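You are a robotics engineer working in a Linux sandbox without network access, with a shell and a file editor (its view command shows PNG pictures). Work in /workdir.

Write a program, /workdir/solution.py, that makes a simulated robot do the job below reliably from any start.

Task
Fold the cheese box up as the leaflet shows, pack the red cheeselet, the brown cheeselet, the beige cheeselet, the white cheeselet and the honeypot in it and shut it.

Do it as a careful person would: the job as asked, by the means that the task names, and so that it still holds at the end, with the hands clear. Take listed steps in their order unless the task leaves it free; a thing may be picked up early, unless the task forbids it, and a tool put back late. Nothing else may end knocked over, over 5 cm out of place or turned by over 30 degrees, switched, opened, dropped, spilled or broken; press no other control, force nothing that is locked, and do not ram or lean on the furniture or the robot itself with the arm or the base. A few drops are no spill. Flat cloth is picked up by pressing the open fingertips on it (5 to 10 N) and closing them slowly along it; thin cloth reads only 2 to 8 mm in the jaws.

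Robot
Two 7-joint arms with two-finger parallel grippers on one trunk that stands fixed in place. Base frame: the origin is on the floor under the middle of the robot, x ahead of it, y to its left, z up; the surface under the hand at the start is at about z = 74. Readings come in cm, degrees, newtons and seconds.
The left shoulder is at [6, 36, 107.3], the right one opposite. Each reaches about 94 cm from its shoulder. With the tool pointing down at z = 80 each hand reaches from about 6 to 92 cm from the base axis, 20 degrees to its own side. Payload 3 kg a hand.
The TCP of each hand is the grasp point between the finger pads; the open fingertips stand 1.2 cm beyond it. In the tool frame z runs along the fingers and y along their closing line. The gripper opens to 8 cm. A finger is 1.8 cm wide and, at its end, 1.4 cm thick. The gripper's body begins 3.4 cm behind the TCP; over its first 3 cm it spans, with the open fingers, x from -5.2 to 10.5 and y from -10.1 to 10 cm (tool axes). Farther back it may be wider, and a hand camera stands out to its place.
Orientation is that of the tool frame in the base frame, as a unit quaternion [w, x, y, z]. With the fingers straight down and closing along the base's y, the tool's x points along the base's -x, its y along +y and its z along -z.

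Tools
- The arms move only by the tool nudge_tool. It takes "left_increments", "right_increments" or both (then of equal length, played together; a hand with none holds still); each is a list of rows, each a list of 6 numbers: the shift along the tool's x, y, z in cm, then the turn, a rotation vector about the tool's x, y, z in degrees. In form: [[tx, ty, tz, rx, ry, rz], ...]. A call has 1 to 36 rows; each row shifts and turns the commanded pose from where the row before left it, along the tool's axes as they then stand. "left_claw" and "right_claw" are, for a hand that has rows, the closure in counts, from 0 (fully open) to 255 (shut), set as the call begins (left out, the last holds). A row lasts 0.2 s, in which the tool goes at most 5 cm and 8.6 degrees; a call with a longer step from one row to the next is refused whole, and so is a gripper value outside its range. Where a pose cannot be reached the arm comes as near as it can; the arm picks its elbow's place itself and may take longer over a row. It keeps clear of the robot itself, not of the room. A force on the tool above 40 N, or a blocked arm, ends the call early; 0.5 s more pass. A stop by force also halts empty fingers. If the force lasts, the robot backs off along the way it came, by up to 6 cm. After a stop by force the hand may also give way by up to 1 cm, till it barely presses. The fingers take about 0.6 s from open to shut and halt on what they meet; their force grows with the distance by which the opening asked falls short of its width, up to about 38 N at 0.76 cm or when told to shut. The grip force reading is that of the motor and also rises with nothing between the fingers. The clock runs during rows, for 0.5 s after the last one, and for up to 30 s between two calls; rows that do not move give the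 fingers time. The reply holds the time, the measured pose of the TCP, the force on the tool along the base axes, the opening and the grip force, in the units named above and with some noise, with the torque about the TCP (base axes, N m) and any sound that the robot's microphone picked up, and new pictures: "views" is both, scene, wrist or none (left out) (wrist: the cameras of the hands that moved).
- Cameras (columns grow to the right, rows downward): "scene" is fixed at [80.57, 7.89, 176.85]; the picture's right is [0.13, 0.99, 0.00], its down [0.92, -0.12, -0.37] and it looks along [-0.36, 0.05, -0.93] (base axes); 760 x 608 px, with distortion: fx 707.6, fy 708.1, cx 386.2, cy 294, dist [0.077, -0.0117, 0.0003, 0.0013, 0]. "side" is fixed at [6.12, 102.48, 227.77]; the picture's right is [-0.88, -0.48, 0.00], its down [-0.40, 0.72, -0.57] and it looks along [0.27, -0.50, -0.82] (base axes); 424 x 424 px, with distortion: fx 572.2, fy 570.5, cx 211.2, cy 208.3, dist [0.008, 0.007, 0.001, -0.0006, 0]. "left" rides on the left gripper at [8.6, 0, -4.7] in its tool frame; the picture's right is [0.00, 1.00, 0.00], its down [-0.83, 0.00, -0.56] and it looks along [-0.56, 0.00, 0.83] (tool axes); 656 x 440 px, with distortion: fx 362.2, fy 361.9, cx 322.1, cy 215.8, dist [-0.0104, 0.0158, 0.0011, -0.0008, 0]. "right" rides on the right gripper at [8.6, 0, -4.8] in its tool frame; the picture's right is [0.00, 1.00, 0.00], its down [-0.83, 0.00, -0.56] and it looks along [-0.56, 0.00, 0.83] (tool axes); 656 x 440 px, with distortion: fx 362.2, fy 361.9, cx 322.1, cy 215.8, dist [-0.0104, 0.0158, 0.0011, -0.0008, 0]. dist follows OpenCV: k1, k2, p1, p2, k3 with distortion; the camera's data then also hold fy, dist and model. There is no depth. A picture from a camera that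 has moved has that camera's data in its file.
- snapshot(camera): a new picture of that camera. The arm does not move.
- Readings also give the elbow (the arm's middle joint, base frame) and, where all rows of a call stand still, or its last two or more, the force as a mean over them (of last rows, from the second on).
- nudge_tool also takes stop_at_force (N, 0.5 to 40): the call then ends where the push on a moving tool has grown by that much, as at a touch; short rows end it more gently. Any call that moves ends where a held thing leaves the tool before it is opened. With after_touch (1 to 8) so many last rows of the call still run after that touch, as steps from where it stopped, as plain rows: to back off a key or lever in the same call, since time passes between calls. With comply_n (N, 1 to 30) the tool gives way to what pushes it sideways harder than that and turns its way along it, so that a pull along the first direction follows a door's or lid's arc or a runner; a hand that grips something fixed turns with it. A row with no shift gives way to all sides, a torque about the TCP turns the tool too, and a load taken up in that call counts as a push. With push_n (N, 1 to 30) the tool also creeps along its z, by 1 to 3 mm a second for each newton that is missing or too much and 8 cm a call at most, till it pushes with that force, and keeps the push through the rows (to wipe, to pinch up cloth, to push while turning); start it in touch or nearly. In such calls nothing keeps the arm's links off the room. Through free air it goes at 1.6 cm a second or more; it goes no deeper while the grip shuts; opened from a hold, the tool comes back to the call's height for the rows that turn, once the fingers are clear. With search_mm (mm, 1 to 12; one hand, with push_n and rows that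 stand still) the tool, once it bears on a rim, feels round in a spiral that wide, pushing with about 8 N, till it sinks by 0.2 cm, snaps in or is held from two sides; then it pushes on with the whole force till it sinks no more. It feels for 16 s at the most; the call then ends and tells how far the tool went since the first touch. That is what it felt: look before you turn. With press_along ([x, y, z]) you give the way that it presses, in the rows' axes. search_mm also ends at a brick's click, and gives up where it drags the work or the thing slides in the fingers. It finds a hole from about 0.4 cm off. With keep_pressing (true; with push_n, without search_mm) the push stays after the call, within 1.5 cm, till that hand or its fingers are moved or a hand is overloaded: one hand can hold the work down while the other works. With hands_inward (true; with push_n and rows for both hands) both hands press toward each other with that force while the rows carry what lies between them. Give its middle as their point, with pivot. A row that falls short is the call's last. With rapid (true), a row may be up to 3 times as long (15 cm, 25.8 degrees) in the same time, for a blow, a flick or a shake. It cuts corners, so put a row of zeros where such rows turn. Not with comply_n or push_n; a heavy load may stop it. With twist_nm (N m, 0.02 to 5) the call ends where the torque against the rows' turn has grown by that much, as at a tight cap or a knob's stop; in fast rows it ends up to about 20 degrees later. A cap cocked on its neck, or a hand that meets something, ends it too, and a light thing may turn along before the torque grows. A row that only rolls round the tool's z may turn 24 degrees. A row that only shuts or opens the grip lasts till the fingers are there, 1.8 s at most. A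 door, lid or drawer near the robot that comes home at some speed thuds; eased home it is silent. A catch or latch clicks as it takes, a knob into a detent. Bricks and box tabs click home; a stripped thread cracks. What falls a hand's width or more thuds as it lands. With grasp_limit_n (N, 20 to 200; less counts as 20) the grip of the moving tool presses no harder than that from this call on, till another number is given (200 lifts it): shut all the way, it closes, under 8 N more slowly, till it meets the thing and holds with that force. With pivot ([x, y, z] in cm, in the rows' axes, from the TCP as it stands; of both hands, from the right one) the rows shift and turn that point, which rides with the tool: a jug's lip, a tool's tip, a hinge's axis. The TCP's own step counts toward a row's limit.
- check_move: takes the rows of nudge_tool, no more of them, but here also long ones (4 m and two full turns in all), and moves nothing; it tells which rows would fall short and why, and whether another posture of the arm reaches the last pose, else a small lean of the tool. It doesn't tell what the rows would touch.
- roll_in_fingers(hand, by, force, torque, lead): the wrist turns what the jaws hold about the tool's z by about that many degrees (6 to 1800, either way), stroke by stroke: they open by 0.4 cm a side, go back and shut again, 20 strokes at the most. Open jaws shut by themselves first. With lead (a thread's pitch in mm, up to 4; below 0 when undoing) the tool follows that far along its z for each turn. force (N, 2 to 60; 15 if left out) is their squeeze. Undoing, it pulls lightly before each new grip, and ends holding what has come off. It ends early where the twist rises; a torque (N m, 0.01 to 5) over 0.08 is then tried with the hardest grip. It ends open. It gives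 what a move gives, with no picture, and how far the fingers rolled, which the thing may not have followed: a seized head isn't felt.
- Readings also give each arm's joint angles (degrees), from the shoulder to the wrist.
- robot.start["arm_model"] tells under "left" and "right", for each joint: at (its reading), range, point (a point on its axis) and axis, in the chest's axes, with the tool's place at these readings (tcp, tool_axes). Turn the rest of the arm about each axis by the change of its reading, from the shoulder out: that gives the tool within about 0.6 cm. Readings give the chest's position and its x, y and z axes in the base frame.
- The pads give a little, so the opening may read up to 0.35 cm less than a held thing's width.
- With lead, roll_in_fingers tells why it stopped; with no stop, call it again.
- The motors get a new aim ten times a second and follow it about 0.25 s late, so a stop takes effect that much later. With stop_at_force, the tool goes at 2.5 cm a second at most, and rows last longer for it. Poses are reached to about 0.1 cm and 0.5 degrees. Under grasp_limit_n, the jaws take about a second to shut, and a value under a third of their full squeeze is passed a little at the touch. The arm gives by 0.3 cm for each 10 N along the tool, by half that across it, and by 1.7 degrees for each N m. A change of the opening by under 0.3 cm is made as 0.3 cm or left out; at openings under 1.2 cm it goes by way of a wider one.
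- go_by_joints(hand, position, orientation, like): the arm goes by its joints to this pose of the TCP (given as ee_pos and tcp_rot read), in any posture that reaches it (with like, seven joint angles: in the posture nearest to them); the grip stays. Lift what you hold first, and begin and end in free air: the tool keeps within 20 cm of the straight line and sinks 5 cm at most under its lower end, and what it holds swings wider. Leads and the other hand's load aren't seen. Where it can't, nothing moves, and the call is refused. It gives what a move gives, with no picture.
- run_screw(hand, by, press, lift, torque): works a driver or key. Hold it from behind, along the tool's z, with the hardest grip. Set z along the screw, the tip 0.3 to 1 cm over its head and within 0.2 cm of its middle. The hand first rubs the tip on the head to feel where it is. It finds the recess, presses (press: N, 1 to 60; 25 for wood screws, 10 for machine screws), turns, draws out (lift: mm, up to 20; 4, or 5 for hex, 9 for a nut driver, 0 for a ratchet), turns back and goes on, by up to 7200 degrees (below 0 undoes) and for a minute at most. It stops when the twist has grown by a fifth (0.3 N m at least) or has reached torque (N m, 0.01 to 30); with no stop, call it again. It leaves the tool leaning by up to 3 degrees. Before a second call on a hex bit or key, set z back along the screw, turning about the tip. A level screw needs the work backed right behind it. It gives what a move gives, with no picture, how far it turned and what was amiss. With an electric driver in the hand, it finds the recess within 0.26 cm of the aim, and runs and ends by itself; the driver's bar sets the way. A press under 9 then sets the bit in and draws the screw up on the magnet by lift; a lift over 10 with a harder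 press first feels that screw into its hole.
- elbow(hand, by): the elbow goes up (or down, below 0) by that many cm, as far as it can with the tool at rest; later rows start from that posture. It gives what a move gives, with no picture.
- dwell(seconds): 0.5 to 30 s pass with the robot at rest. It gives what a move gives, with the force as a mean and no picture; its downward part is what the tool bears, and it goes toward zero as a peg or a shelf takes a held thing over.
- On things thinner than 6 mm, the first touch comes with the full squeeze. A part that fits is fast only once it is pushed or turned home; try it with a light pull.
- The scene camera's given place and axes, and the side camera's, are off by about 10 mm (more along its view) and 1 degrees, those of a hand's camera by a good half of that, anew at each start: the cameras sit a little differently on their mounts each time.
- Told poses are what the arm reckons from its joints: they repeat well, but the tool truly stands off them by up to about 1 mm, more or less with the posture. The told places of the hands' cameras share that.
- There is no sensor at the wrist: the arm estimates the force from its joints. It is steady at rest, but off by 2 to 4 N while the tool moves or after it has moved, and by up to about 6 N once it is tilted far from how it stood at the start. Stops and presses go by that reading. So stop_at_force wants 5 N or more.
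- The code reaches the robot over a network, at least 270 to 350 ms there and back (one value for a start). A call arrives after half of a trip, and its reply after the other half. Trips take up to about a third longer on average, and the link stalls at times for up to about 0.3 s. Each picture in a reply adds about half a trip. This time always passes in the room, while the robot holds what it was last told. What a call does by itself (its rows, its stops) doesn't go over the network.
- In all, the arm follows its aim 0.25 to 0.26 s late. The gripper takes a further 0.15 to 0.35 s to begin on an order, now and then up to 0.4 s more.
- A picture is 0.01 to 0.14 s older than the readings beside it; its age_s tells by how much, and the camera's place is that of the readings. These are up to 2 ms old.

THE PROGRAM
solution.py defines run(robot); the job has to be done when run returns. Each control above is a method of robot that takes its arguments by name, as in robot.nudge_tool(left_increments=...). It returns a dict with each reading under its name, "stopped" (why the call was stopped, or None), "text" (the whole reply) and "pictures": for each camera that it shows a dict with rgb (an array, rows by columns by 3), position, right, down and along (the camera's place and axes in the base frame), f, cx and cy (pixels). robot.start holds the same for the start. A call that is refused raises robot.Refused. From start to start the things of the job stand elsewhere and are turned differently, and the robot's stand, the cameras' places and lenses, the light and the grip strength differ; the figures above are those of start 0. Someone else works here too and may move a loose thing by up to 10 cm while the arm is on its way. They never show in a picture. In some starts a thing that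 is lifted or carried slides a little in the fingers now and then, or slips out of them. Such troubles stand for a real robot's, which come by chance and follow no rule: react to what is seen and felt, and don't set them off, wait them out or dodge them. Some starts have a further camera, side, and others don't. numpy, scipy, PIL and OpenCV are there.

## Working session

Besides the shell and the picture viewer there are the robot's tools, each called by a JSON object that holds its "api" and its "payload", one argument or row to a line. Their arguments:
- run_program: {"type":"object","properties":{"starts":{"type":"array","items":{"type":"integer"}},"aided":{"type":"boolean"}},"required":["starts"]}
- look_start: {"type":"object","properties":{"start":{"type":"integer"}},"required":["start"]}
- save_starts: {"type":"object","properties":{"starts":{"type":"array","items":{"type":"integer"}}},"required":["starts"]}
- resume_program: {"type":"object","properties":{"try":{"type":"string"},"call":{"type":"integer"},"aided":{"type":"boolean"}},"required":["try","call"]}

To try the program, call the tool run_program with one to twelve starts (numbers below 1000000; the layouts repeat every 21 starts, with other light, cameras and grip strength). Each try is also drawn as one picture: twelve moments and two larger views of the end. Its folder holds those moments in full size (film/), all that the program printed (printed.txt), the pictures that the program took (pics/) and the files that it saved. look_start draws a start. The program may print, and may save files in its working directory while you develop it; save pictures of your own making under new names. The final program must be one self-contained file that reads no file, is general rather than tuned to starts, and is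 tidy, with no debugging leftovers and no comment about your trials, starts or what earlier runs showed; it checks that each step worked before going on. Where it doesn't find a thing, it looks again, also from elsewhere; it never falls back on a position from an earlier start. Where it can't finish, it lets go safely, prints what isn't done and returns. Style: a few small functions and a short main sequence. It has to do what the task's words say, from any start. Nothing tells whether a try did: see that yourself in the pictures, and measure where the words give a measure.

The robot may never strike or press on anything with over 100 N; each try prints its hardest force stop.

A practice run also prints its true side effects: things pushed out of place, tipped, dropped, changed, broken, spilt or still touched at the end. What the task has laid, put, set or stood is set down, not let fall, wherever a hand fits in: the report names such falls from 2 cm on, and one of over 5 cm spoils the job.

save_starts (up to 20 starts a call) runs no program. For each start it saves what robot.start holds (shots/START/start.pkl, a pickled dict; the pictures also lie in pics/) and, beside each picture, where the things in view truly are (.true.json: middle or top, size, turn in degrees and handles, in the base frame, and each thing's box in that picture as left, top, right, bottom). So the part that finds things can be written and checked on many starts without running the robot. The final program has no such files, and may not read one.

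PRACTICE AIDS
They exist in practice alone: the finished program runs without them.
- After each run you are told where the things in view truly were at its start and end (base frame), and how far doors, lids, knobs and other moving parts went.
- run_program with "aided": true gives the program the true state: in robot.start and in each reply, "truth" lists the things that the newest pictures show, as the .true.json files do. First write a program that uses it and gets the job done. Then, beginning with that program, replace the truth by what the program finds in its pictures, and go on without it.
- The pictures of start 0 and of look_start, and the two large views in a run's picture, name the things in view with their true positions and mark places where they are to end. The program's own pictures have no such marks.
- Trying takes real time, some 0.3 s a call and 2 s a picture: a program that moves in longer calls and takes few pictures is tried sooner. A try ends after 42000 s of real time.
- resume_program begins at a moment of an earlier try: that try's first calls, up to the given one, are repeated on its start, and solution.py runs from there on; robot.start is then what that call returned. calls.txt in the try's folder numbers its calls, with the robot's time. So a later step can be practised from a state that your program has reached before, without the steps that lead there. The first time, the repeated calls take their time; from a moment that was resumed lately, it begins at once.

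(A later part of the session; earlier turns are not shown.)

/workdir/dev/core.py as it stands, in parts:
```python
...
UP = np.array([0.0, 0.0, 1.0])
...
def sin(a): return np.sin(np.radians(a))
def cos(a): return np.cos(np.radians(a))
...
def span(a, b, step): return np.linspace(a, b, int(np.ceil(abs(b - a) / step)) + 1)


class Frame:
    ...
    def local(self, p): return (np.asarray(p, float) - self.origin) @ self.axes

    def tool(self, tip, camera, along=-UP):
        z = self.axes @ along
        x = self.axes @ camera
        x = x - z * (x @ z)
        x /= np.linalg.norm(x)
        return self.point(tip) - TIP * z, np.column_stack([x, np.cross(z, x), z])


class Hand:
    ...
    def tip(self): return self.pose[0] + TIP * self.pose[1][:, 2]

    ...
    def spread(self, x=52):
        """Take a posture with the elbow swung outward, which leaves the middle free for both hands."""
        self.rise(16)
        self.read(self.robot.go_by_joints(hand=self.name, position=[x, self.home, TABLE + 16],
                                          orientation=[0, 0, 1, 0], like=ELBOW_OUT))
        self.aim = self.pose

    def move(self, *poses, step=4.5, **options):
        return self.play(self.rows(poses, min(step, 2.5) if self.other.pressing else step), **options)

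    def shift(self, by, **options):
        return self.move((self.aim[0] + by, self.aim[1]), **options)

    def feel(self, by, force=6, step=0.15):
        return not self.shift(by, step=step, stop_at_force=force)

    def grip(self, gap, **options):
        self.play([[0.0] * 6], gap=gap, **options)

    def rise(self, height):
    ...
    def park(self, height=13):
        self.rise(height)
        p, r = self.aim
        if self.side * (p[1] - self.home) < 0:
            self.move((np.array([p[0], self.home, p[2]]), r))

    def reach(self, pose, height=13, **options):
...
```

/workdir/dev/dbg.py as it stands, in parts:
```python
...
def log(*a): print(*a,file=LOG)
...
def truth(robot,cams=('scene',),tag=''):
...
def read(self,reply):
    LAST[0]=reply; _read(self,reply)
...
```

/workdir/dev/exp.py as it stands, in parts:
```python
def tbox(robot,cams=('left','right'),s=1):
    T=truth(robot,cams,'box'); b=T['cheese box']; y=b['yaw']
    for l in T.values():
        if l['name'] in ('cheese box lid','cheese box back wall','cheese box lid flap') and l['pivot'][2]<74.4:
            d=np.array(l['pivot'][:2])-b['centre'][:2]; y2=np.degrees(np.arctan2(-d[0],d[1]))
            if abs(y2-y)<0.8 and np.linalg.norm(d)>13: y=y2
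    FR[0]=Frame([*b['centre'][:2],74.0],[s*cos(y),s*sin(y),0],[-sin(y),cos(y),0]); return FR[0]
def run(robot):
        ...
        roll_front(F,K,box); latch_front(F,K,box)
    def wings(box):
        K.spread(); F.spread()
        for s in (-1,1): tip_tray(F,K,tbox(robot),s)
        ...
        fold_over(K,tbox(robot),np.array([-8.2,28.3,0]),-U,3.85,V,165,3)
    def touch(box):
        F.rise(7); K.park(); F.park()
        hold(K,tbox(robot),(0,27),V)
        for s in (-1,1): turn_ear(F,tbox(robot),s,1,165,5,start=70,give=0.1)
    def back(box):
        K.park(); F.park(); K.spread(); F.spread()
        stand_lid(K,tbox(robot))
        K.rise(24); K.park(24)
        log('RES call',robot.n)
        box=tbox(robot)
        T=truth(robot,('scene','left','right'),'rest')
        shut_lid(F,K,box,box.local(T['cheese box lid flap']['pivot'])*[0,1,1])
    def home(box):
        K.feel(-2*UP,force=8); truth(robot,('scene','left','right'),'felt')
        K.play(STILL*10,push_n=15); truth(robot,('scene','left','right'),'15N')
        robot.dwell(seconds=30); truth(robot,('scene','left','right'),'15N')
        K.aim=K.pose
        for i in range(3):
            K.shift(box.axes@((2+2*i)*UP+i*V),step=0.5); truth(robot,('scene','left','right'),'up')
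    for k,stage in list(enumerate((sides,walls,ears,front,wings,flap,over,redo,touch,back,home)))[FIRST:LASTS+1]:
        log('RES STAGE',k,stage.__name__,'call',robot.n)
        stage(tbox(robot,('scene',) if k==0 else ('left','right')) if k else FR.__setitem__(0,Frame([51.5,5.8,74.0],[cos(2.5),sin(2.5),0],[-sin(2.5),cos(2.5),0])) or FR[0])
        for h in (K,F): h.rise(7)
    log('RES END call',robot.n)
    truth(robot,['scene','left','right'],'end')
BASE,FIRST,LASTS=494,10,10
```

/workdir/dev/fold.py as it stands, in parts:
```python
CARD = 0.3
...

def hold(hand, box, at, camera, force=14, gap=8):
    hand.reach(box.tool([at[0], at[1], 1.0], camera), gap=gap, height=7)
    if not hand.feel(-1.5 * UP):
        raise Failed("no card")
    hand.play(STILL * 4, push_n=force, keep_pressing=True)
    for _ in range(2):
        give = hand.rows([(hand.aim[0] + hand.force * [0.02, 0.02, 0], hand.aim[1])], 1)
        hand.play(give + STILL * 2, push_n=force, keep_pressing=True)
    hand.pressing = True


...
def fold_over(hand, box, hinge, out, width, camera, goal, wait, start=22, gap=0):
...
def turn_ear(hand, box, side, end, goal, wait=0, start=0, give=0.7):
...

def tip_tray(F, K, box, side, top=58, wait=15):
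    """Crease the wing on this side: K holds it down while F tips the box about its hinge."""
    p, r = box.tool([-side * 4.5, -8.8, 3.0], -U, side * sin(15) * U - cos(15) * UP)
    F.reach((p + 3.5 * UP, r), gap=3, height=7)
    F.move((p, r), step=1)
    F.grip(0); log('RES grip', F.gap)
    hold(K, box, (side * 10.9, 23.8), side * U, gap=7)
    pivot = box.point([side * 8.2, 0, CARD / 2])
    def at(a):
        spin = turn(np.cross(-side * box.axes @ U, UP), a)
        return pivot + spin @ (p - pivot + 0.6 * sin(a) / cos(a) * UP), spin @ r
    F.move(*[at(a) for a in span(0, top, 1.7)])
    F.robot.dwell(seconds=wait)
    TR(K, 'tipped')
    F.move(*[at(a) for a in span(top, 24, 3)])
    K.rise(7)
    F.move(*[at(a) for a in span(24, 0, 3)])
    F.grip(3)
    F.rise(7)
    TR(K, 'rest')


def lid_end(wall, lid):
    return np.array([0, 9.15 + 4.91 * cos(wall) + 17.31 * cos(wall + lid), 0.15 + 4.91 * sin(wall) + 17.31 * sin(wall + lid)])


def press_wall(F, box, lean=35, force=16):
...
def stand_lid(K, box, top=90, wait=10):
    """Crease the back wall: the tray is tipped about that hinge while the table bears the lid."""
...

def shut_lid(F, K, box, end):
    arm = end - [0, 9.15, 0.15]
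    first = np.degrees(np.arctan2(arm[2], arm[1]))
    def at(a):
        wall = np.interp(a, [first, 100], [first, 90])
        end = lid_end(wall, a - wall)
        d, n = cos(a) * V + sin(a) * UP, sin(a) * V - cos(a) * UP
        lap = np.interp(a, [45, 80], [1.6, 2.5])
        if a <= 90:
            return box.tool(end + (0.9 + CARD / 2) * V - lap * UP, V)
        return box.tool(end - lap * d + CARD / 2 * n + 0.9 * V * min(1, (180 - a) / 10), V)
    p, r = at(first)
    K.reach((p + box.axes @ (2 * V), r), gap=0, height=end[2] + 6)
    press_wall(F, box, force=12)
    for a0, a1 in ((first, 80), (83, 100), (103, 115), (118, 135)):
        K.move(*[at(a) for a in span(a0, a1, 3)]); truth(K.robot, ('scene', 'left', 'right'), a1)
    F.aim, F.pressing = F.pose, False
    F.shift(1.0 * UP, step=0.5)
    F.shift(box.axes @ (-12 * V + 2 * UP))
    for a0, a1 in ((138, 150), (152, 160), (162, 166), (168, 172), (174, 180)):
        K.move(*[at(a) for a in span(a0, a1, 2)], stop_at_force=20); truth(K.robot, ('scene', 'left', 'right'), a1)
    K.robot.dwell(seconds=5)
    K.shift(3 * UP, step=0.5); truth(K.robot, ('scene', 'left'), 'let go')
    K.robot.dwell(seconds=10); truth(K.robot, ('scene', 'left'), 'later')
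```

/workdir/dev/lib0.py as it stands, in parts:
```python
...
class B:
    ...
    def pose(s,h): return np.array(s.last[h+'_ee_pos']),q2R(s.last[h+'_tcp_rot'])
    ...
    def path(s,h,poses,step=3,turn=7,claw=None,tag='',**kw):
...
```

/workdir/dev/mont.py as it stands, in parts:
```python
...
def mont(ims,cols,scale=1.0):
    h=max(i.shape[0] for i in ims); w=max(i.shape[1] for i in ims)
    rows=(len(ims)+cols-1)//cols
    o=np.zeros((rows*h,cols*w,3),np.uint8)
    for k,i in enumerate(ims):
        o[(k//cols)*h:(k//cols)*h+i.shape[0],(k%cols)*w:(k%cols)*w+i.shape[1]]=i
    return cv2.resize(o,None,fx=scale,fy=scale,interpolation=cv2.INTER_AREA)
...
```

```bash
cd /workdir
python3 - <<'E'
s=open('dev/fold.py').read()
i=s.index('def shut_lid')
s=s[:i]+'''def ray(a): return cos(a) * V + sin(a) * UP


def crease_flap(K, box, end, slope, top=98):
    """Pinch the flap at the lid's end and turn it about its hinge."""
    at = lambda a, off=1.1: box.tool(end + off * ray(slope + a), -U, -ray(slope + a))
    K.reach(at(0, 6), gap=5, height=end[2] + 8)
    K.move(at(0), step=1)
    K.grip(0); log('RES grip', K.gap)
    for a in (50, top):
        K.move(*[at(x) for x in span(a - 48, a, 4)]); truth(K.robot, ('scene', 'right'), a)
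    K.move(*[at(a) for a in span(top, 54, 4)])
    K.grip(4)
    K.move(at(54, 6))


def edge_pose(box, point, shaft, side):
    """Pose that puts the fingertips' edge away from the camera on this point; side is the camera's way along v."""
    camera = side * ray(shaft - 90)
    return box.tool(point + 0.9 * camera, camera, -ray(shaft))


def lower_lid(F, K, box, slope):
    def at(a):
        wall = np.interp(a, [slope, 100], [slope, 90]) if a > slope else a
        point = lid_end(wall, a - wall) - 2.5 * ray(a) + CARD / 2 * ray(a - 90)
        return edge_pose(box, point, min(a - 4, 78), 1)
    p, r = at(slope - 5)
    K.reach((p - 6 * r[:, 2], r), gap=5, height=24)
    K.move((p, r), step=1.5)
    press_wall(F, box, force=12)
    for a0, a1 in ((slope - 5, 60), (63, 80), (83, 100), (103, 130)):
        K.move(*[at(a) for a in span(a0, a1, 3)]); truth(K.robot, ('scene', 'left', 'right'), a1)
    F.aim, F.pressing = F.pose, False
    F.shift(1.0 * UP, step=0.5)
    F.shift(box.axes @ (-10 * V + 2 * UP))
    K.move(edge_pose(box, np.array([0, -0.5, 5.2 + 10.1 * np.tan(np.radians(19))]), 78, 1), step=0.6)


def tuck_flap(F, K, box, end, slope):
    start = end + 2.2 * ray(slope) + CARD / 2 * ray(slope - 90)
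    F.move(edge_pose(box, start + [0, -3, 2.5], 112, -1), gap=5)
    F.move(edge_pose(box, start + [0, 0, 1.5], 112, -1), edge_pose(box, start - [0, 0, 0.3], 112, -1), step=0.5)
    truth(K.robot, ('scene', 'left', 'right'), 'landed')
    K.shift(box.axes @ [0, 3, 1.5], step=1)
    truth(K.robot, ('scene', 'left', 'right'), 'handed')
    K.move(edge_pose(box, np.array([0, 11, 9]), 90, 1), edge_pose(box, np.array([0, 11, 3.3]), 90, 1))
    K.move(edge_pose(box, np.array([0, 9.65, 3.3]), 90, 1), step=0.4)
    truth(K.robot, ('scene', 'left', 'right'), 'backed')
    def at(lid, flap):
        hinge = np.array([0, 9.5, 5.05]) + 17.31 * ray(180 - lid)
        return edge_pose(box, hinge + 2.2 * ray(180 - lid + flap) + CARD / 2 * ray(90 - lid + flap), np.interp(flap, [60, 100], [112, 102]), -1)
    for lid, flaps in ((17, span(60, 80, 4)), (17, span(84, 102, 3))):
        F.move(*[at(lid, f) for f in flaps]); truth(K.robot, ('scene', 'left', 'right'), flaps[-1])
    F.move(*[at(a, 102) for a in span(17, 12, 0.7)]); truth(K.robot, ('scene', 'left', 'right'), 12)
    F.move(*[at(a, np.interp(a, [9.3, 12], [97, 102])) for a in span(12, 9.3, 0.7)]); truth(K.robot, ('scene', 'left', 'right'), 9)
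    F.shift(box.axes @ (-1.5 * V), step=0.3); truth(K.robot, ('scene', 'left', 'right'), 'free')
    K.shift(box.axes @ (3 * V)); K.park()
    F.rise(11)
    F.move(box.tool([0, -6.5, 11], -V))
    F.feel(-7 * UP, force=16, step=0.4); truth(K.robot, ('scene', 'left', 'right'), 'pressed')
    F.rise(13); F.park(); truth(K.robot, ('scene', 'left', 'right'), 'let go')
    K.robot.dwell(seconds=30); K.robot.dwell(seconds=30); truth(K.robot, ('scene', 'left', 'right'), 'later')
'''
open('dev/fold.py','w').write(s)
s=open('dev/exp.py').read()
i=s.index('    def wings(box)'); j=s.index('        log(\'RES STAGE\'')
s=s[:i]+'''    def touch(box):
        F.rise(7); K.park(); F.park(); K.spread(); F.spread()
        hold(K,tbox(robot),(0,27),V)
        for s in (-1,1): turn_ear(F,tbox(robot),s,1,165,5,start=70,give=0.1)
    def wings(box):
        K.park(); F.park(); K.spread(); F.spread()
        for s in (1,-1): tip_tray(F,K,tbox(robot),s)
    def over(box):
        K.park(); F.park(); K.spread(); F.spread()
        hold(F,tbox(robot),(0,13.2),-U)
        for s in (1,-1): fold_over(K,tbox(robot),np.array([s*8.2,28.3,0]),s*U,3.85,V,165,3)
    def lid():
        box=tbox(robot,('scene','left','right')); T=truth(robot,('scene','left','right'),'lid')
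        end=box.local(T['cheese box lid flap']['pivot'])*[0,1,1]
        mid=box.local(T['cheese box lid flap']['centre'])-end; 
        log('RES end',end,'dir',np.degrees(np.arctan2(mid[2],mid[1])))
        return box,end,np.degrees(np.arctan2(mid[2],mid[1]))%360
    def back(box):
        K.park(); F.park(); K.spread(); F.spread()
        stand_lid(K,tbox(robot),wait=20)
        K.rise(24); K.park(24)
    def flap(box):
        crease_flap(K,*lid())
        K.rise(24); K.park(24)
    def lower(box):
        box,end,_=lid()
        lower_lid(F,K,box,np.degrees(np.arctan2(end[2]-0.15,end[1]-9.15)))
    def tuck(box):
        tuck_flap(F,K,*lid())
    for k,stage in list(enumerate((sides,walls,ears,front,touch,wings,over,back,flap,lower,tuck)))[FIRST:LASTS+1]:
'''+s[j:]
s=s.replace("        for h in (K,F): h.rise(7)\n","        for h in (K,F): k<9 and h.rise(7)\n").replace('494,10,10','194,4,8')
open('dev/exp.py','w').write(s)
s=open('dev/fold.py').read()
s=s.replace("    hold(K, box, (side * 10.9, 23.8), side * U, gap=7)","    hold(K, box, (side * 10.9, 23.8), side * U, gap=7, lean=8)").replace("top=58, wait=15","top=56, wait=15")
s=s.replace('''def hold(hand, box, at, camera, force=14, gap=8):
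    hand.reach(box.tool([at[0], at[1], 1.0], camera), gap=gap, height=7)''','''def hold(hand, box, at, camera, force=14, gap=8, lean=0):
    hand.reach(box.tool([at[0], at[1], 1.0], camera, -sin(lean) * camera - cos(lean) * UP), gap=gap, height=7)''')
open('dev/fold.py','w').write(s)
E
grep -o '"name": "cheese box lid flap"[^}]*' -r runs/059_start15/pics/*.json | head -1; python3 - <<'E'
import json,glob
T=json.load(open(glob.glob('/workdir/shots/15/pics/*scene.true.json')[0]))
T=T if isinstance(T,list) else T.get('things',T)
print([t for t in T if 'flap' in t['name'] or 'red' in t['name']])
E
dev/mk
```

```text
[{'name': 'red cheeselet', 'centre': [44.6, 47.6, 75.2], 'size': [5.2, 5.2, 2.3], 'yaw': 106.0, 'tilt': 0, 'foot_top_z': [74.0, 76.3]}, {'name': 'cheese box lid flap', 'centre': [50.0, 39.1, 74.1], 'handles': [[49.9, 40.4, 74.1]], 'moves': 'turns', 'axis': [1.0, 0.04, 0.0], 'pivot': [50.1, 37.1, 74.1], 'now': 0.0, 'shut_open': [90.0, 0.0], 'box': [212, 342, 254, 416]}]
```

{"api": "resume_program", "payload": {
  "try": "046_start15",
  "call": 194,
  "aided": true
}}

```text
start 15: the program ran to its end; ended at 885 s after 185 calls; force stops 0; side effects: none; picture: runs/061_start15/film.png
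truly, at the start (base frame, cm): cheese box middle [51.5, 5.8, 74.1], turned 3.0 degrees; red cheeselet middle [44.6, 47.6, 75.2], turned 106.0 degrees; cheese box inside top [51.5, 6.0, 74.3], turned 3.0 degrees; brown cheeselet middle [63.6, 48.2, 75.2], turned 24.0 degrees; beige cheeselet middle [75.3, 31.6, 75.2], turned 150.0 degrees; white cheeselet middle [60.9, -23.9, 75.2], turned -144.0 degrees; honeypot middle [79.2, -22.6, 75.5], turned 165.0 degrees; cheese box wall top middle [52.1, -8.6, 74.1], turned to -0.0 degrees (shut 90.0, open 0.0); cheese box front wall middle [52.0, -5.8, 74.1], turned to -0.0 degrees (shut 90.0, open 0.0); cheese box inner wall middle [52.2, -11.3, 74.1], turned to 0.0 degrees (shut 90.0, open 0.0); cheese box left front ear middle [40.9, -6.4, 74.1], turned to -0.0 degrees (shut 90.0, open 0.0); cheese box left lid wing middle [40.4, 28.4, 74.1], turned to 0.0 degrees (shut 90.0, open 0.0); cheese box left side middle [40.4, 5.3, 74.1], turned to 0.0 degrees (shut 90.0, open 0.0); cheese box right front ear middle [63.1, -5.4, 74.1], turned to -0.0 degrees (shut 90.0, open 0.0); cheese box lid middle [50.5, 28.5, 74.1], turned to 0.0 degrees (shut 90.0, open 0.0); cheese box lid flap middle [50.0, 39.1, 74.1], turned to 0.0 degrees (shut 90.0, open 0.0)
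truly, at the end (base frame, cm): cheese box middle [53.0, 5.1, 74.1], turned 5.0 degrees; red cheeselet middle [44.6, 47.6, 75.2], turned 106.0 degrees; cheese box inside top [53.0, 5.3, 74.3], turned 5.0 degrees; brown cheeselet middle [63.6, 48.2, 75.2], turned 24.0 degrees; beige cheeselet middle [75.3, 31.6, 75.2], turned 150.0 degrees; white cheeselet middle [60.9, -23.9, 75.2], turned -144.0 degrees; honeypot middle [79.2, -22.6, 75.5], turned 165.0 degrees; cheese box lid flap middle [50.5, 32.9, 88.4], turned to 51.3 degrees (shut 90.0, open 0.0); cheese box wall top middle [53.8, -3.7, 79.1], turned to 82.3 degrees (shut 90.0, open 0.0); cheese box front wall middle [53.9, -4.0, 76.6], turned to 89.5 degrees (shut 90.0, open 0.0); cheese box lid middle [51.2, 25.5, 81.6], turned to -0.9 degrees (shut 90.0, open 0.0); cheese box inner wall middle [53.8, -3.3, 76.7], turned to 96.7 degrees (shut 90.0, open 0.0); cheese box right lid wing middle [59.5, 25.5, 83.4], turned to 88.1 degrees (shut 90.0, open 0.0); cheese box left lid wing middle [43.1, 24.0, 83.4], turned to 89.0 degrees (shut 90.0, open 0.0); cheese box left side middle [44.4, 4.3, 76.6], turned to 89.0 degrees (shut 90.0, open 0.0); cheese box right side middle [61.7, 5.9, 76.6], turned to 89.0 degrees (shut 90.0, open 0.0)
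truly, parts that move: cheese box wall top turns from 90 (shut) to 0 (open) degrees: -0 at the start, -0 to 85.6 on the way, 82.3 at the end; cheese box front wall turns from 90 (shut) to 0 (open) degrees: -0 at the start, -0 to 90.5 on the way, 89.5 at the end; cheese box inner wall turns from 90 (shut) to 0 (open) degrees: 0 at the start, 0 to 97.7 on the way, 96.7 at the end; cheese box left front ear turns from 90 (shut) to 0 (open) degrees: -0 at the start, -0 to 89.6 on the way, 89.6 at the end; cheese box left lid wing turns from 90 (shut) to 0 (open) degrees: 0 at the start, 0 to 153.5 on the way, 89 at the end; cheese box left side turns from 90 (shut) to 0 (open) degrees: 0 at the start, 0 to 89 on the way, 89 at the end; cheese box right front ear turns from 90 (shut) to 0 (open) degrees: -0 at the start, -0 to 89.6 on the way, 89.6 at the end; cheese box lid turns from 90 (shut) to 0 (open) degrees: 0 at the start, -1.4 to 9.4 on the way, -0.9 at the end
```

```bash
cd /workdir && dev/e2 | grep -v "TRUTH box"
```

```text
RES STAGE 4 touch call 194
box [53.2, 5.4] 5.0 0 LBE=80.7 RBE=75.5 | 
box [53.2, 5.4] 5.0 0 RBE=75.5 | R -2.5 -35.3 16.1 F 0 0 -0
box [53.2, 5.4] 5.0 0 LBE=80.7 RBE=75.5 | L -0.0 27.0 0.2 F -0 -1 13
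ear over [53.2, 5.4] 5.0 0 LBE=165.9 RBE=75.5 | R -6.1 5.2 3.4 F 0 1 1
ear rest [53.2, 5.4] 5.0 0 LBE=98.4 RBE=75.5 | R -6.0 12.2 7.0 F -0 0 -0
box [53.2, 5.4] 5.0 0 LBE=98.4 RBE=75.5 | 
ear over [53.2, 5.4] 5.0 0 LBE=98.4 RBE=163.8 | R 5.9 5.2 3.4 F 0 1 -0
ear rest [53.2, 5.4] 5.0 0 LBE=98.4 RBE=96.8 | R 5.8 12.2 7.0 F 1 -0 0
RES STAGE 5 wings call 230
box [53.2, 5.4] 5.0 0 LBE=98.4 RBE=96.8 | L -0.0 27.1 6.9 F -1 -0 -0
box [53.2, 5.4] 5.0 0 RBE=96.8 | R 1.7 -35.7 16.0 F 0 1 1
RES grip 0.95
tipped [57.2, 5.8, 81.4] 6.0 56 RBE=96.7 RLW=50.3 | R 3.9 -8.8 12.9 F -3 -2 5
rest [53.2, 5.5] 5.0 0 RBE=96.7 RLW=22.9 | R -4.7 -8.9 7.0 F -0 -0 0
box [53.2, 5.5] 5.0 0 RBE=96.7 RLW=22.9 | 
RES grip 0.95
tipped [49.0, 5.1, 81.6] 4.0 55 LLW=47.9 | R -4.4 -8.9 12.8 F 1 -5 2
rest [53.1, 5.6] 5.0 0 LLW=21.6 | R 4.3 -8.8 7.1 F 0 2 2
RES STAGE 6 over call 281
box [53.1, 5.6] 5.0 0 LBE=98.2 LLW=21.6 | 
box [53.1, 5.6] 5.0 0 RBE=96.6 RLW=22.9 | R 2.0 -36.1 16.0 F -0 1 0
box [53.1, 5.6] 5.0 0 LBE=98.2 LLW=21.6 RBE=96.6 RLW=22.9 | R 0.2 13.2 0.2 F -1 1 14
50 [53.2, 5.6] 6.0 0 LBE=98.2 LLW=21.6 RBE=96.6 RLW=51.3 | L 11.8 28.4 1.8 F 7 1 1
over [53.3, 5.6] 6.0 0 LBE=98.2 LLW=21.6 RBE=96.6 RLW=152.1 | L 6.8 28.4 1.4 F -2 2 8
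rest [53.3, 5.6] 6.0 0 LBE=98.2 LLW=21.6 RBE=96.6 RLW=88.1 | L 11.5 28.4 7.0 F 1 2 1
box [53.3, 5.6] 6.0 0 LBE=98.2 LLW=21.6 RBE=96.6 RLW=88.1 | 
50 [53.2, 5.5] 5.0 0 LBE=98.2 LLW=45.5 RBE=96.5 RLW=88.1 | L -12.0 28.4 1.6 F -6 1 -0
over [53.2, 5.5] 5.0 0 LBE=98.2 LLW=153.5 RBE=96.5 RLW=88.1 | L -6.9 28.4 1.3 F 2 -1 7
rest [53.2, 5.5] 5.0 0 LBE=98.2 LLW=89.1 RBE=96.5 RLW=88.1 | L -11.6 28.3 7.0 F 1 1 1
RES STAGE 7 back call 324
box [53.2, 5.5] 5.0 0 LBE=98.2 LLW=89.1 RBE=96.5 RLW=88.1 | R 0.2 13.1 7.0 F -0 0 0
box [53.2, 5.5] 5.0 0 LLW=89.1 RBE=96.5 RLW=88.1 | R -4.1 -35.4 16.0 F 0 -0 -0
RES grip 0.95
30 [53.1, 7.0] 5.0 28 BW=18.4 LBE=97.9 LLW=89.0 LID=9.3 RLW=88.1 | L 0.1 -5.0 11.8 F 1 0 2
60 [52.7, 10.4, 82.3] 5.0 58 BW=53.3 LBE=97.4 LID=4.3 RBE=95.7 RLW=88.1 | L 0.1 2.6 17.2 F 2 -2 3
90 [52.3, 14.7, 83.4] 5.0 89 BW=88.0 LBE=97.1 LLW=89.0 RLW=88.1 | L 0.1 11.9 18.2 F 1 -3 5
RES STAGE 8 flap call 354
box [53.2, 5.3] 5.0 0 BW=34.6 LBE=97.1 LLW=89.0 RLW=88.1 | L 4.9 44.0 23.9 F 1 -0 1
box [53.2, 5.3] 5.0 0 LLW=89.0 RLW=88.1 | 
lid [53.2, 5.3] 5.0 0 LLW=89.0 RLW=88.1 | 
RES end [-0. 27.62 12.4 ] dir 32.737495497814535
RES grip 0.28
50 [53.1, 5.1] 5.0 0 BW=32.9 LBE=97.1 LLW=89.0 FLAP=48.0 RBE=95.4 RLW=88.1 | L -0.0 27.6 13.3 F 2 2 2
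98 [53.1, 4.9] 5.0 0 BW=32.5 LBE=97.1 FLAP=96.5 RLW=88.1 | L 0.0 26.8 13.0 F 0 -1 -1
RES END call 376
end [53.0, 5.1] 5.0 0 LLW=89.0 FLAP=51.3 RLW=88.1 | L 1.5 44.5 23.7 F -0 -1 0
RES CLEARANCE 0.7 left [ 6.96 28.3   2.26]
RES CLEARANCE 0.7 left [11.63 28.3   3.37]
```

```bash
cd /workdir && sed -i 's/194,4,8/376,9,10/' dev/exp.py && dev/mk
```

```text
(no output)
```

{"api": "resume_program", "payload": {
  "try": "061_start15",
  "call": 376,
  "aided": true
}}

```text
start 15: the program ran to its end; ended at 1053 s after 98 calls; force stops 0; side effects: none; picture: runs/062_start15/film.png
truly, at the start (base frame, cm): cheese box middle [51.5, 5.8, 74.1], turned 3.0 degrees; red cheeselet middle [44.6, 47.6, 75.2], turned 106.0 degrees; cheese box inside top [51.5, 6.0, 74.3], turned 3.0 degrees; brown cheeselet middle [63.6, 48.2, 75.2], turned 24.0 degrees; beige cheeselet middle [75.3, 31.6, 75.2], turned 150.0 degrees; white cheeselet middle [60.9, -23.9, 75.2], turned -144.0 degrees; honeypot middle [79.2, -22.6, 75.5], turned 165.0 degrees; cheese box wall top middle [52.1, -8.6, 74.1], turned to -0.0 degrees (shut 90.0, open 0.0); cheese box front wall middle [52.0, -5.8, 74.1], turned to -0.0 degrees (shut 90.0, open 0.0); cheese box inner wall middle [52.2, -11.3, 74.1], turned to 0.0 degrees (shut 90.0, open 0.0); cheese box left front ear middle [40.9, -6.4, 74.1], turned to -0.0 degrees (shut 90.0, open 0.0); cheese box left lid wing middle [40.4, 28.4, 74.1], turned to 0.0 degrees (shut 90.0, open 0.0); cheese box left side middle [40.4, 5.3, 74.1], turned to 0.0 degrees (shut 90.0, open 0.0); cheese box right front ear middle [63.1, -5.4, 74.1], turned to -0.0 degrees (shut 90.0, open 0.0); cheese box lid middle [50.5, 28.5, 74.1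], turned to 0.0 degrees (shut 90.0, open 0.0); cheese box lid flap middle [50.0, 39.1, 74.1], turned to 0.0 degrees (shut 90.0, open 0.0)
truly, at the end (base frame, cm): cheese box middle [52.3, 11.4, 74.1], turned 6.0 degrees; red cheeselet middle [44.6, 47.6, 75.2], turned 106.0 degrees; cheese box inside top [52.3, 11.6, 74.3], turned 6.0 degrees; brown cheeselet middle [63.6, 48.2, 75.2], turned 24.0 degrees; beige cheeselet middle [75.3, 31.6, 75.2], turned 150.0 degrees; white cheeselet middle [60.9, -23.9, 75.2], turned -144.0 degrees; honeypot middle [79.2, -22.6, 75.5], turned 165.0 degrees; cheese box lid middle [51.3, 21.9, 86.4], turned to 52.1 degrees (shut 90.0, open 0.0); cheese box right lid wing middle [59.7, 20.8, 86.3], turned to 88.0 degrees (shut 90.0, open 0.0); cheese box back wall middle [51.2, 22.1, 76.0], turned to 50.0 degrees (shut 90.0, open 0.0); cheese box left lid wing middle [43.3, 19.1, 86.3], turned to 89.0 degrees (shut 90.0, open 0.0); cheese box lid flap middle [51.6, 18.4, 95.9], turned to 46.5 degrees (shut 90.0, open 0.0); cheese box left back ear middle [45.5, 19.7, 76.6], turned to 89.0 degrees (shut 90.0, open 0.0); cheese box wall top middle [53.2, 2.6, 79.1], turned to 82.6 degrees (shut 90.0, open 0.0); cheese box front wall middle [53.3, 2.3, 76.6], turned to 89.5 degrees (shut 90.0, open 0.0); cheese box inner wall middle [53.2, 3.0, 76.7], turned to 96.5 degrees (shut 90.0, open 0.0)
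truly, parts that move: cheese box wall top turns from 90 (shut) to 0 (open) degrees: -0 at the start, -0 to 85.6 on the way, 82.6 at the end; cheese box front wall turns from 90 (shut) to 0 (open) degrees: -0 at the start, -0 to 90.5 on the way, 89.5 at the end; cheese box inner wall turns from 90 (shut) to 0 (open) degrees: 0 at the start, 0 to 97.7 on the way, 96.5 at the end; cheese box left front ear turns from 90 (shut) to 0 (open) degrees: -0 at the start, -0 to 90 on the way, 89.6 at the end; cheese box left lid wing turns from 90 (shut) to 0 (open) degrees: 0 at the start, 0 to 89 on the way, 89 at the end; cheese box left side turns from 90 (shut) to 0 (open) degrees: 0 at the start, 0 to 89 on the way, 88.9 at the end; cheese box right front ear turns from 90 (shut) to 0 (open) degrees: -0 at the start, -0 to 90 on the way, 89.6 at the end; cheese box lid turns from 90 (shut) to 0 (open) degrees: 0 at the start, -1.4 to 87.3 on the way, 52.1 at the end
```

```bash
cd /workdir && dev/cl 170 | sed -E 's/ (FW|IW|WT|LFE|RFE|LS|RS|LBE|RBE)=[0-9.]+//g'; cat runs/062*/printed.txt | tail -5
```

```text
RES STAGE 9 lower call 376
 TRUTH box [53.0, 5.1, 74.1] 5.0 0 BW=34.1 FLAP=51.3 RLW=88.1
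 TRUTH box [53.0, 5.1, 74.1] 5.0 0 LLW=89.0 FLAP=51.3 RLW=88.1
 TRUTH lid [53.0, 5.1, 74.1] 5.0 0 LLW=89.0 FLAP=51.3 RLW=88.1
RES end [-0. 27.71 12.4 ] dir 84.31099457968628
t889.5 L 1 tip [1.66 44.76 24.02] F [-0.43 0.84 0.7 ] g3.98 oF [-0.24 0.72 0.7 ] 
t890.6 L 1 tip [1.7 44.97 23.97] F [0.36 0.67 0.7 ] g3.98 oF [-0.34 0.73 0.7 ] 
t895.5 L 20 tip [0.02 32.54 11. ] F [3.29 -1.39 3.5 ] g4.98 oF [-0.64 -0.45 0.4 ] 
t897.2 L 4 tip [-0.02 27.1 8.54] F [0.63 0.35 2.3 ] g4.98 oF [-0.51 -0.06 0.5 ] 
t902.0 R 19 tip [-0.03 -8.05 7.06] F [0. 0. 1.2] g6.00 oF [1.34 -0.72 2.5 ] 
t905.3 R 14 tip [0.08 -8.01 5.75] F [0.27 0.78 2.2 ] g6.00 oF [1.32 -1.02 2.2 ] STOP 
t907.0 R 4 tip [0.08 -7.99 5.73] F [-2.05 0.68 13.3 ] g6.00 oF [1.42 -0.93 2.3 ] 
t910.3 L 12 tip [-0.04 20.23 16.45] F [0.58 -0.25 1.3 ] g4.98 oF [-1.8 1.26 12.5 ] 
 TRUTH 60 [53.0, 5.1, 74.1] 5.0 0 LLW=89.0 FLAP=51.3 RLW=88.1
t914.2 L 7 tip [-0.01 14.23 19.11] F [0.82 0.23 -0.7 ] g4.98 oF [-1.49 0.13 11. ] 
 TRUTH 80 [53.0, 5.1, 74.1] 5.0 0 LLW=89.0 LID=4.2 FLAP=51.3 RLW=88.1
t918.2 L 7 tip [-0.16 7.72 19.38] F [0.07 0.8 1.3 ] g4.98 oF [-1.59 0.24 11.4 ] 
 TRUTH 100 [53.0, 5.1, 74.2] 5.0 0 LLW=89.0 LID=9.2 FLAP=51.3 RLW=88.1
t922.7 L 10 tip [-0.1 0.72 16.23] F [1.07 0.71 1.3 ] g4.98 oF [-1.83 -0.24 11.6 ] 
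 TRUTH 130 [53.0, 5.1, 74.2] 5.0 0 LLW=89.0 LID=39.1 FLAP=51.3 RLW=88.1
t925.8 R 3 tip [0.02 -8. 6.28] F [1.1 -0.1 0.3] g6.00 oF [0.72 0.24 1.8 ] 
t927.2 R 3 tip [-0.01 -18.05 8.36] F [0.61 1.25 1.6 ] g6.00 oF [1.45 0.48 2.4 ] 
t930.9 L 14 tip [-0.02 0.56 8.39] F [0.89 -0.18 2. ] g4.98 oF [0.11 1.3 1.4 ] 
RES STAGE 10 tuck call 410
 TRUTH box [53.1, 4.6, 74.1] 6.0 0 BW=90.7 LLW=89.0 LID=68.3 FLAP=51.2 RLW=88.1
 TRUTH box [53.1, 4.6, 74.1] 6.0 0 BW=90.7 LLW=89.0 LID=68.3 FLAP=51.2 RLW=88.1
 TRUTH lid [53.1, 4.6, 74.1] 6.0 0 BW=90.7 LLW=89.0 LID=68.3 FLAP=51.2 RLW=88.1
RES end [-0. -7.12 11.2 ] dir -149.70434581153518
t936.6 R 2 tip [-0.05 -12.99 11.93] F [0.61 -0.87 0.7 ] g5.00 oF [1.51 -0.96 0.8 ] 
t939.7 R 11 tip [-0.04 -10.02 9.15] F [-0.48 -0.75 1.3 ] g5.00 oF [1.4 -0.05 1.2 ] 
 TRUTH landed [53.0, 4.5, 74.1] 6.0 0 BW=90.6 LLW=89.0 LID=71.1 FLAP=51.2 RLW=88.1
t943.0 L 4 tip [-0.12 4.06 9.81] F [0.61 0.04 0.9 ] g4.98 oF [-0.58 -0.74 1.4 ] 
 TRUTH handed [53.0, 4.6, 74.1] 6.0 0 BW=90.6 LLW=89.0 LID=71.0 FLAP=51.2 RLW=88.1
t946.2 L 4 tip [-0.02 12.17 3.14] F [0.49 -0.15 1.5 ] g4.98 oF [-0.42 -0.16 1.3 ] 
t948.0 L 4 tip [-0.05 10.72 3.19] F [-0.72 0.78 -0.2 ] g4.98 oF [-0.42 -0.16 1.9 ] 
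 TRUTH backed [53.0, 4.8, 74.1] 6.0 0 BW=90.3 LID=70.6 FLAP=51.2 RLW=88.1
t951.6 R 6 tip [-0.05 -9.14 7.55] F [0. -1.91 0.8 ] g5.00 oF [-0.58 3.08 -0.4 ] 
 TRUTH 80.0 [52.9, 5.1, 74.1] 6.0 0 BW=90.3 LLW=89.0 LID=73.3 FLAP=77.2 RLW=88.1
t955.6 R 7 tip [-0.02 -8.6 7.33] F [0.48 -4.98 1.9 ] g5.00 oF [-0.66 7.11 2.1 ] 
 TRUTH 102.0 [52.9, 5.2, 74.1] 6.0 0 BW=89.9 LLW=89.0 LID=80.7 FLAP=65.6 RLW=88.1
t959.8 R 9 tip [0. -8.74 5.95] F [-1.32 -5.89 4.2 ] g5.00 oF [0.21 7.72 1.9 ] 
 TRUTH 12 [53.0, 5.2, 74.1] 6.0 0 BW=90.2 LLW=89.0 LID=85.8 FLAP=44.1 RLW=88.1
t963.3 R 5 tip [0. -8.78 5.52] F [0.52 -3.67 11.6 ] g5.00 oF [0.42 6.89 1.6 ] 
 TRUTH 9 [53.0, 5.2, 74.1] 6.0 0 BW=90.5 LLW=89.0 LID=87.3 FLAP=23.2 RLW=88.1
t966.9 R 6 tip [-0.01 -10.11 5.45] F [-0.16 0.42 10.6 ] g4.99 oF [0.94 1.31 1.6 ] 
 TRUTH free [53.0, 4.9, 76.1] 6.0 13 BW=90.7 LLW=89.0 LID=87.2 FLAP=20.6 RLW=88.1
t969.5 L 1 tip [-0.04 13.7 3.25] F [-0.08 0.21 0.9 ] g4.98 oF [0.13 0.29 10. ] 
t971.0 L 3 tip [-0.05 13.73 12.85] F [0.42 0.16 0.3 ] g4.98 oF [0.51 1.05 8.1 ] 
t973.5 L 8 tip [3.38 45.4 13.03] F [-0.29 -0.87 0.7 ] g4.98 oF [-1.52 0.86 9.2 ] 
t974.8 R 2 tip [-0.1 -10.2 10.66] F [0.24 0.38 -0.6 ] g5.00 oF [0.71 -0.88 0.3 ] 
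t976.1 R 2 tip [-0.03 -6.5 10.56] F [-0.79 1.09 -0.8 ] g5.00 oF [1.26 0.47 0.5 ] 
t980.5 R 18 tip [-0.08 -6.56 3.51] F [-0.28 0.23 2.1 ] g5.00 oF [1.39 0.76 -0.1 ] 
 TRUTH pressed [52.3, 11.4, 74.1] 6.0 0 BW=85.9 LLW=89.0 LID=78.3 FLAP=46.8 RLW=88.0
t983.6 R 3 tip [-0.06 -6.49 12.56] F [-0.35 0.54 0.7 ] g5.00 oF [1.11 0.99 0.3 ] 
t986.0 R 7 tip [-2.97 -34.45 12.69] F [-0.51 0.86 0.8 ] g5.00 oF [2.22 0.07 -0.9 ] 
 TRUTH let go [52.3, 11.4, 74.1] 6.0 0 BW=50.0 LLW=89.0 LID=52.1 FLAP=46.5 RLW=88.0
 TRUTH later [52.3, 11.4, 74.1] 6.0 0 BW=50.0 LLW=89.0 LID=52.1 FLAP=46.5 RLW=88.0
RES END call 471
 TRUTH end [52.3, 11.4, 74.1] 6.0 0 BW=50.0 LLW=89.0 LID=52.1 FLAP=46.5 RLW=88.0
```

```bash
cd /workdir && cat dev/mont.py | head -20; ls runs/062_start15/pics/*right.png | tr '\n' ' '; grep -A0 -E "^t9(48|51|55|59)" runs/062_start15/log.txt | cut -c1-150
```

```text
import cv2,numpy as np,sys,pickle
def mont(ims,cols,scale=1.0):
    h=max(i.shape[0] for i in ims); w=max(i.shape[1] for i in ims)
    rows=(len(ims)+cols-1)//cols
    o=np.zeros((rows*h,cols*w,3),np.uint8)
    for k,i in enumerate(ims):
        o[(k//cols)*h:(k//cols)*h+i.shape[0],(k%cols)*w:(k%cols)*w+i.shape[1]]=i
    return cv2.resize(o,None,fx=scale,fy=scale,interpolation=cv2.INTER_AREA)
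if __name__=='__main__':
    for a in range(0,20,6):
        ims=[]
        for s in range(a,min(a+6,20)):
            d=pickle.load(open(f'shots/{s}/start.pkl','rb'))
            im=d['pictures']['scene']['rgb'][:,:,::-1].copy()
            cv2.putText(im,str(s),(10,30),0,1,(0,255,255),2)
            ims.append(im)
        cv2.imwrite(f'dev/m{a}.png',mont(ims,3,0.85))
runs/062_start15/pics/429_right.png runs/062_start15/pics/432_right.png runs/062_start15/pics/435_right.png runs/062_start15/pics/446_right.png runs/062_start15/pics/450_right.png runs/062_start15/pics/454_right.png runs/062_start15/pics/458_right.png runs/062_start15/pics/463_right.png runs/062_start15/pics/466_right.png runs/062_start15/pics/469_right.png runs/062_start15/pics/474_right.png runs/062_start15/pics/478_right.png runs/062_start15/pics/483_right.png runs/062_start15/pics/487_right.png runs/062_start15/pics/491_right.png runs/062_start15/pics/495_right.png runs/062_start15/pics/499_right.png runs/062_start15/pics/503_right.png runs/062_start15/pics/512_right.png runs/062_start15/pics/517_right.png runs/062_start15/pics/523_right.png runs/062_start15/pics/526_right.png t948.0 L 4 tip [-0.05 10.72  3.19] err [-0.06  0.17 -0.11] r0.3 F [-0.72  0.78 -0.2 ] g4.98 E [ 24  26 132] oF [-0.42 -0.16  1.9 ]  
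--
t951.6 R 6 tip [-0.05 -9.14  7.55] err [-0.04 -0.1  -0.4 ] r0.2 F [ 0.   -1.91  0.8 ] g5.00 E [ 34 -48 120] oF [-0.58  3.08 -0.4 ]  
--
t955.6 R 7 tip [-0.02 -8.6   7.33] err [-0.03 -0.32 -0.42] r0.4 F [ 0.48 -4.98  1.9 ] g5.00 E [ 34 -46 121] oF [-0.66  7.11  2.1 ]  
--
t959.8 R 9 tip [ 0.   -8.74  5.95] err [ 0.   -0.27 -0.31] r0.3 F [-1.32 -5.89  4.2 ] g5.00 E [ 34 -46 120] oF [0.21 7.72 1.9 ]  
```

```bash
cd /workdir && cat > dev/m <<'E'
#!/usr/bin/env python3
import sys,glob,cv2
sys.path.insert(0,'/workdir/dev')
from mont import mont
run=sorted(glob.glob('/workdir/runs/%s*'%sys.argv[1]))[-1]
ims=[cv2.imread(glob.glob(f'{run}/pics/{n}*.png')[0]) for n in sys.argv[4:]]
for i,n in zip(ims,sys.argv[4:]): cv2.putText(i,n,(5,20),0,0.7,(0,255,255),2)
cv2.imwrite('/workdir/dev/v.png',mont(ims,int(sys.argv[2]),float(sys.argv[3])))
E
chmod +x dev/m; dev/m 062 2 0.8 487 491 495 499
```

```text
(no output)
```

View /workdir/dev/v.png

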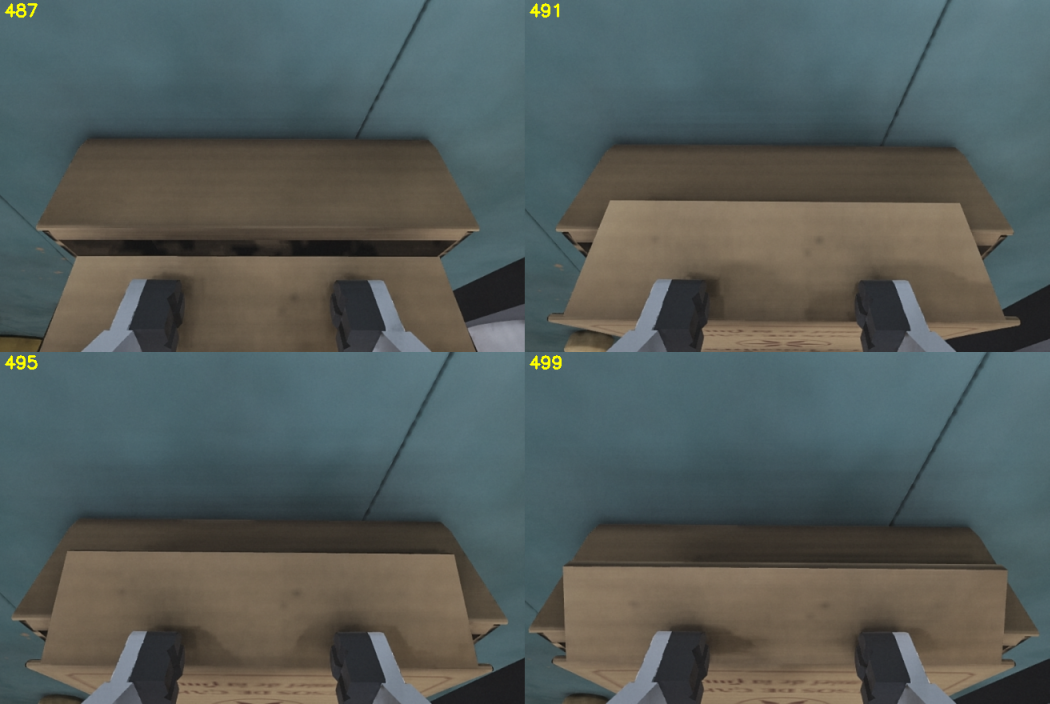

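```bash
cd /workdir && grep -n "^43[0-9] \|^42[6-9]" runs/062_start15/calls.txt | cut -c1-40 | tr '\n' ';'; python3 - <<'E'
s=open('dev/exp.py').read()
s=s.replace('''    for k,stage in list(enumerate((sides,walls,ears,front,touch,wings,over,back,flap,lower,tuck)))''','''    def probe(box):
        def at(lid, flap):
            hinge = np.array([0, 9.15, 5.05]) + 17.31 * ray(180 - lid)
            return edge_pose(box, hinge + 2.5 * ray(180 - lid + flap) + CARD / 2 * ray(90 - lid + flap), 108, -1)
        for f in range(56,108,4):
            F.move(at(18,f),step=0.1); T=truth(robot,('right','left'),f)
            b=T['cheese box lid flap']; e=F.tip()-0.9*F.pose[1][:,0]-b['pivot']; d=np.array(b['centre'])-b['pivot']; d/=np.linalg.norm(d)
            log('RES rho %.2f off %.2f'%(e@d,np.cross(e,d)@box.axes[:,0]))
    for k,stage in list(enumerate((sides,walls,ears,front,touch,wings,over,back,flap,lower,tuck,probe)))''').replace('376,9,10','430,11,11')
open('dev/exp.py','w').write(s)
E
dev/mk
```

```text
426:426 943.9 s snapshot;427:427 944.4 s snapshot;428:428 946.2 s nudge_tool;429:429 948.0 s nudge_tool;430:430 948.3 s snapshot;431:431 948.9 s snapshot;432:432 949.4 s snapshot;433:433 951.6 s nudge_tool;434:434 952.0 s snapshot;435:435 952.6 s snapshot;436:436 953.1 s snapshot;437:437 955.6 s nudge_tool;438:438 956.0 s snapshot;439:439 956.5 s snapshot;
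```

{"api": "resume_program", "payload": {
  "try": "062_start15",
  "call": 430,
  "aided": true
}}

```text
start 15: the program ran to its end; ended at 983 s after 44 calls; force stops 0; side effects: pw box flap is still touched; pw box back is still touched; picture: runs/063_start15/film.png
truly, at the start (base frame, cm): cheese box middle [51.5, 5.8, 74.1], turned 3.0 degrees; red cheeselet middle [44.6, 47.6, 75.2], turned 106.0 degrees; cheese box inside top [51.5, 6.0, 74.3], turned 3.0 degrees; brown cheeselet middle [63.6, 48.2, 75.2], turned 24.0 degrees; beige cheeselet middle [75.3, 31.6, 75.2], turned 150.0 degrees; white cheeselet middle [60.9, -23.9, 75.2], turned -144.0 degrees; honeypot middle [79.2, -22.6, 75.5], turned 165.0 degrees; cheese box wall top middle [52.1, -8.6, 74.1], turned to -0.0 degrees (shut 90.0, open 0.0); cheese box front wall middle [52.0, -5.8, 74.1], turned to -0.0 degrees (shut 90.0, open 0.0); cheese box inner wall middle [52.2, -11.3, 74.1], turned to 0.0 degrees (shut 90.0, open 0.0); cheese box left front ear middle [40.9, -6.4, 74.1], turned to -0.0 degrees (shut 90.0, open 0.0); cheese box left lid wing middle [40.4, 28.4, 74.1], turned to 0.0 degrees (shut 90.0, open 0.0); cheese box left side middle [40.4, 5.3, 74.1], turned to 0.0 degrees (shut 90.0, open 0.0); cheese box right front ear middle [63.1, -5.4, 74.1], turned to -0.0 degrees (shut 90.0, open 0.0); cheese box lid middle [50.5, 28.5, 74.1], turned to 0.0 degrees (shut 90.0, open 0.0); cheese box lid flap middle [50.0, 39.1, 74.1], turned to 0.0 degrees (shut 90.0, open 0.0)
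truly, at the end (base frame, cm): cheese box middle [53.0, 5.2, 74.1], turned 6.0 degrees; red cheeselet middle [44.6, 47.6, 75.2], turned 106.0 degrees; cheese box inside top [53.0, 5.3, 74.3], turned 6.0 degrees; brown cheeselet middle [63.6, 48.2, 75.2], turned 24.0 degrees; beige cheeselet middle [75.3, 31.6, 75.2], turned 150.0 degrees; white cheeselet middle [60.9, -23.9, 75.2], turned -144.0 degrees; honeypot middle [79.2, -22.6, 75.5], turned 165.0 degrees; cheese box back wall middle [52.0, 14.3, 76.6], turned to 89.8 degrees (shut 90.0, open 0.0); cheese box lid flap middle [53.9, -3.5, 80.7], turned to 74.1 degrees (shut 90.0, open 0.0); cheese box wall top middle [54.0, -3.6, 79.1], turned to 82.6 degrees (shut 90.0, open 0.0); cheese box inner wall middle [53.9, -3.3, 76.7], turned to 96.5 degrees (shut 90.0, open 0.0); cheese box front wall middle [54.0, -4.0, 76.6], turned to 89.5 degrees (shut 90.0, open 0.0); cheese box left back ear middle [46.1, 12.9, 76.6], turned to 97.1 degrees (shut 90.0, open 0.0); cheese box lid middle [52.9, 5.8, 80.8], turned to 78.7 degrees (shut 90.0, open 0.0); cheese box right lid wing middle [61.2, 6.0, 79.0], turned to 88.1 degrees (shut 90.0, open 0.0); cheese box left lid wing middle [44.8, 4.2, 79.0], turned to 89.0 degrees (shut 90.0, open 0.0)
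truly, parts that move: cheese box wall top turns from 90 (shut) to 0 (open) degrees: -0 at the start, -0 to 82.6 on the way, 82.6 at the end; cheese box front wall turns from 90 (shut) to 0 (open) degrees: -0 at the start, -0 to 89.6 on the way, 89.5 at the end; cheese box inner wall turns from 90 (shut) to 0 (open) degrees: 0 at the start, 0 to 96.7 on the way, 96.5 at the end; cheese box left front ear turns from 90 (shut) to 0 (open) degrees: -0 at the start, -0 to -0 on the way, -0 at the end; cheese box left lid wing turns from 90 (shut) to 0 (open) degrees: 0 at the start, 0 to 89 on the way, 89 at the end; cheese box left side turns from 90 (shut) to 0 (open) degrees: 0 at the start, 0 to 89 on the way, 88.9 at the end; cheese box right front ear turns from 90 (shut) to 0 (open) degrees: -0 at the start, -0 to -0 on the way, -0 at the end; cheese box lid turns from 90 (shut) to 0 (open) degrees: 0 at the start, -0.9 to 78.7 on the way, 78.7 at the end
```

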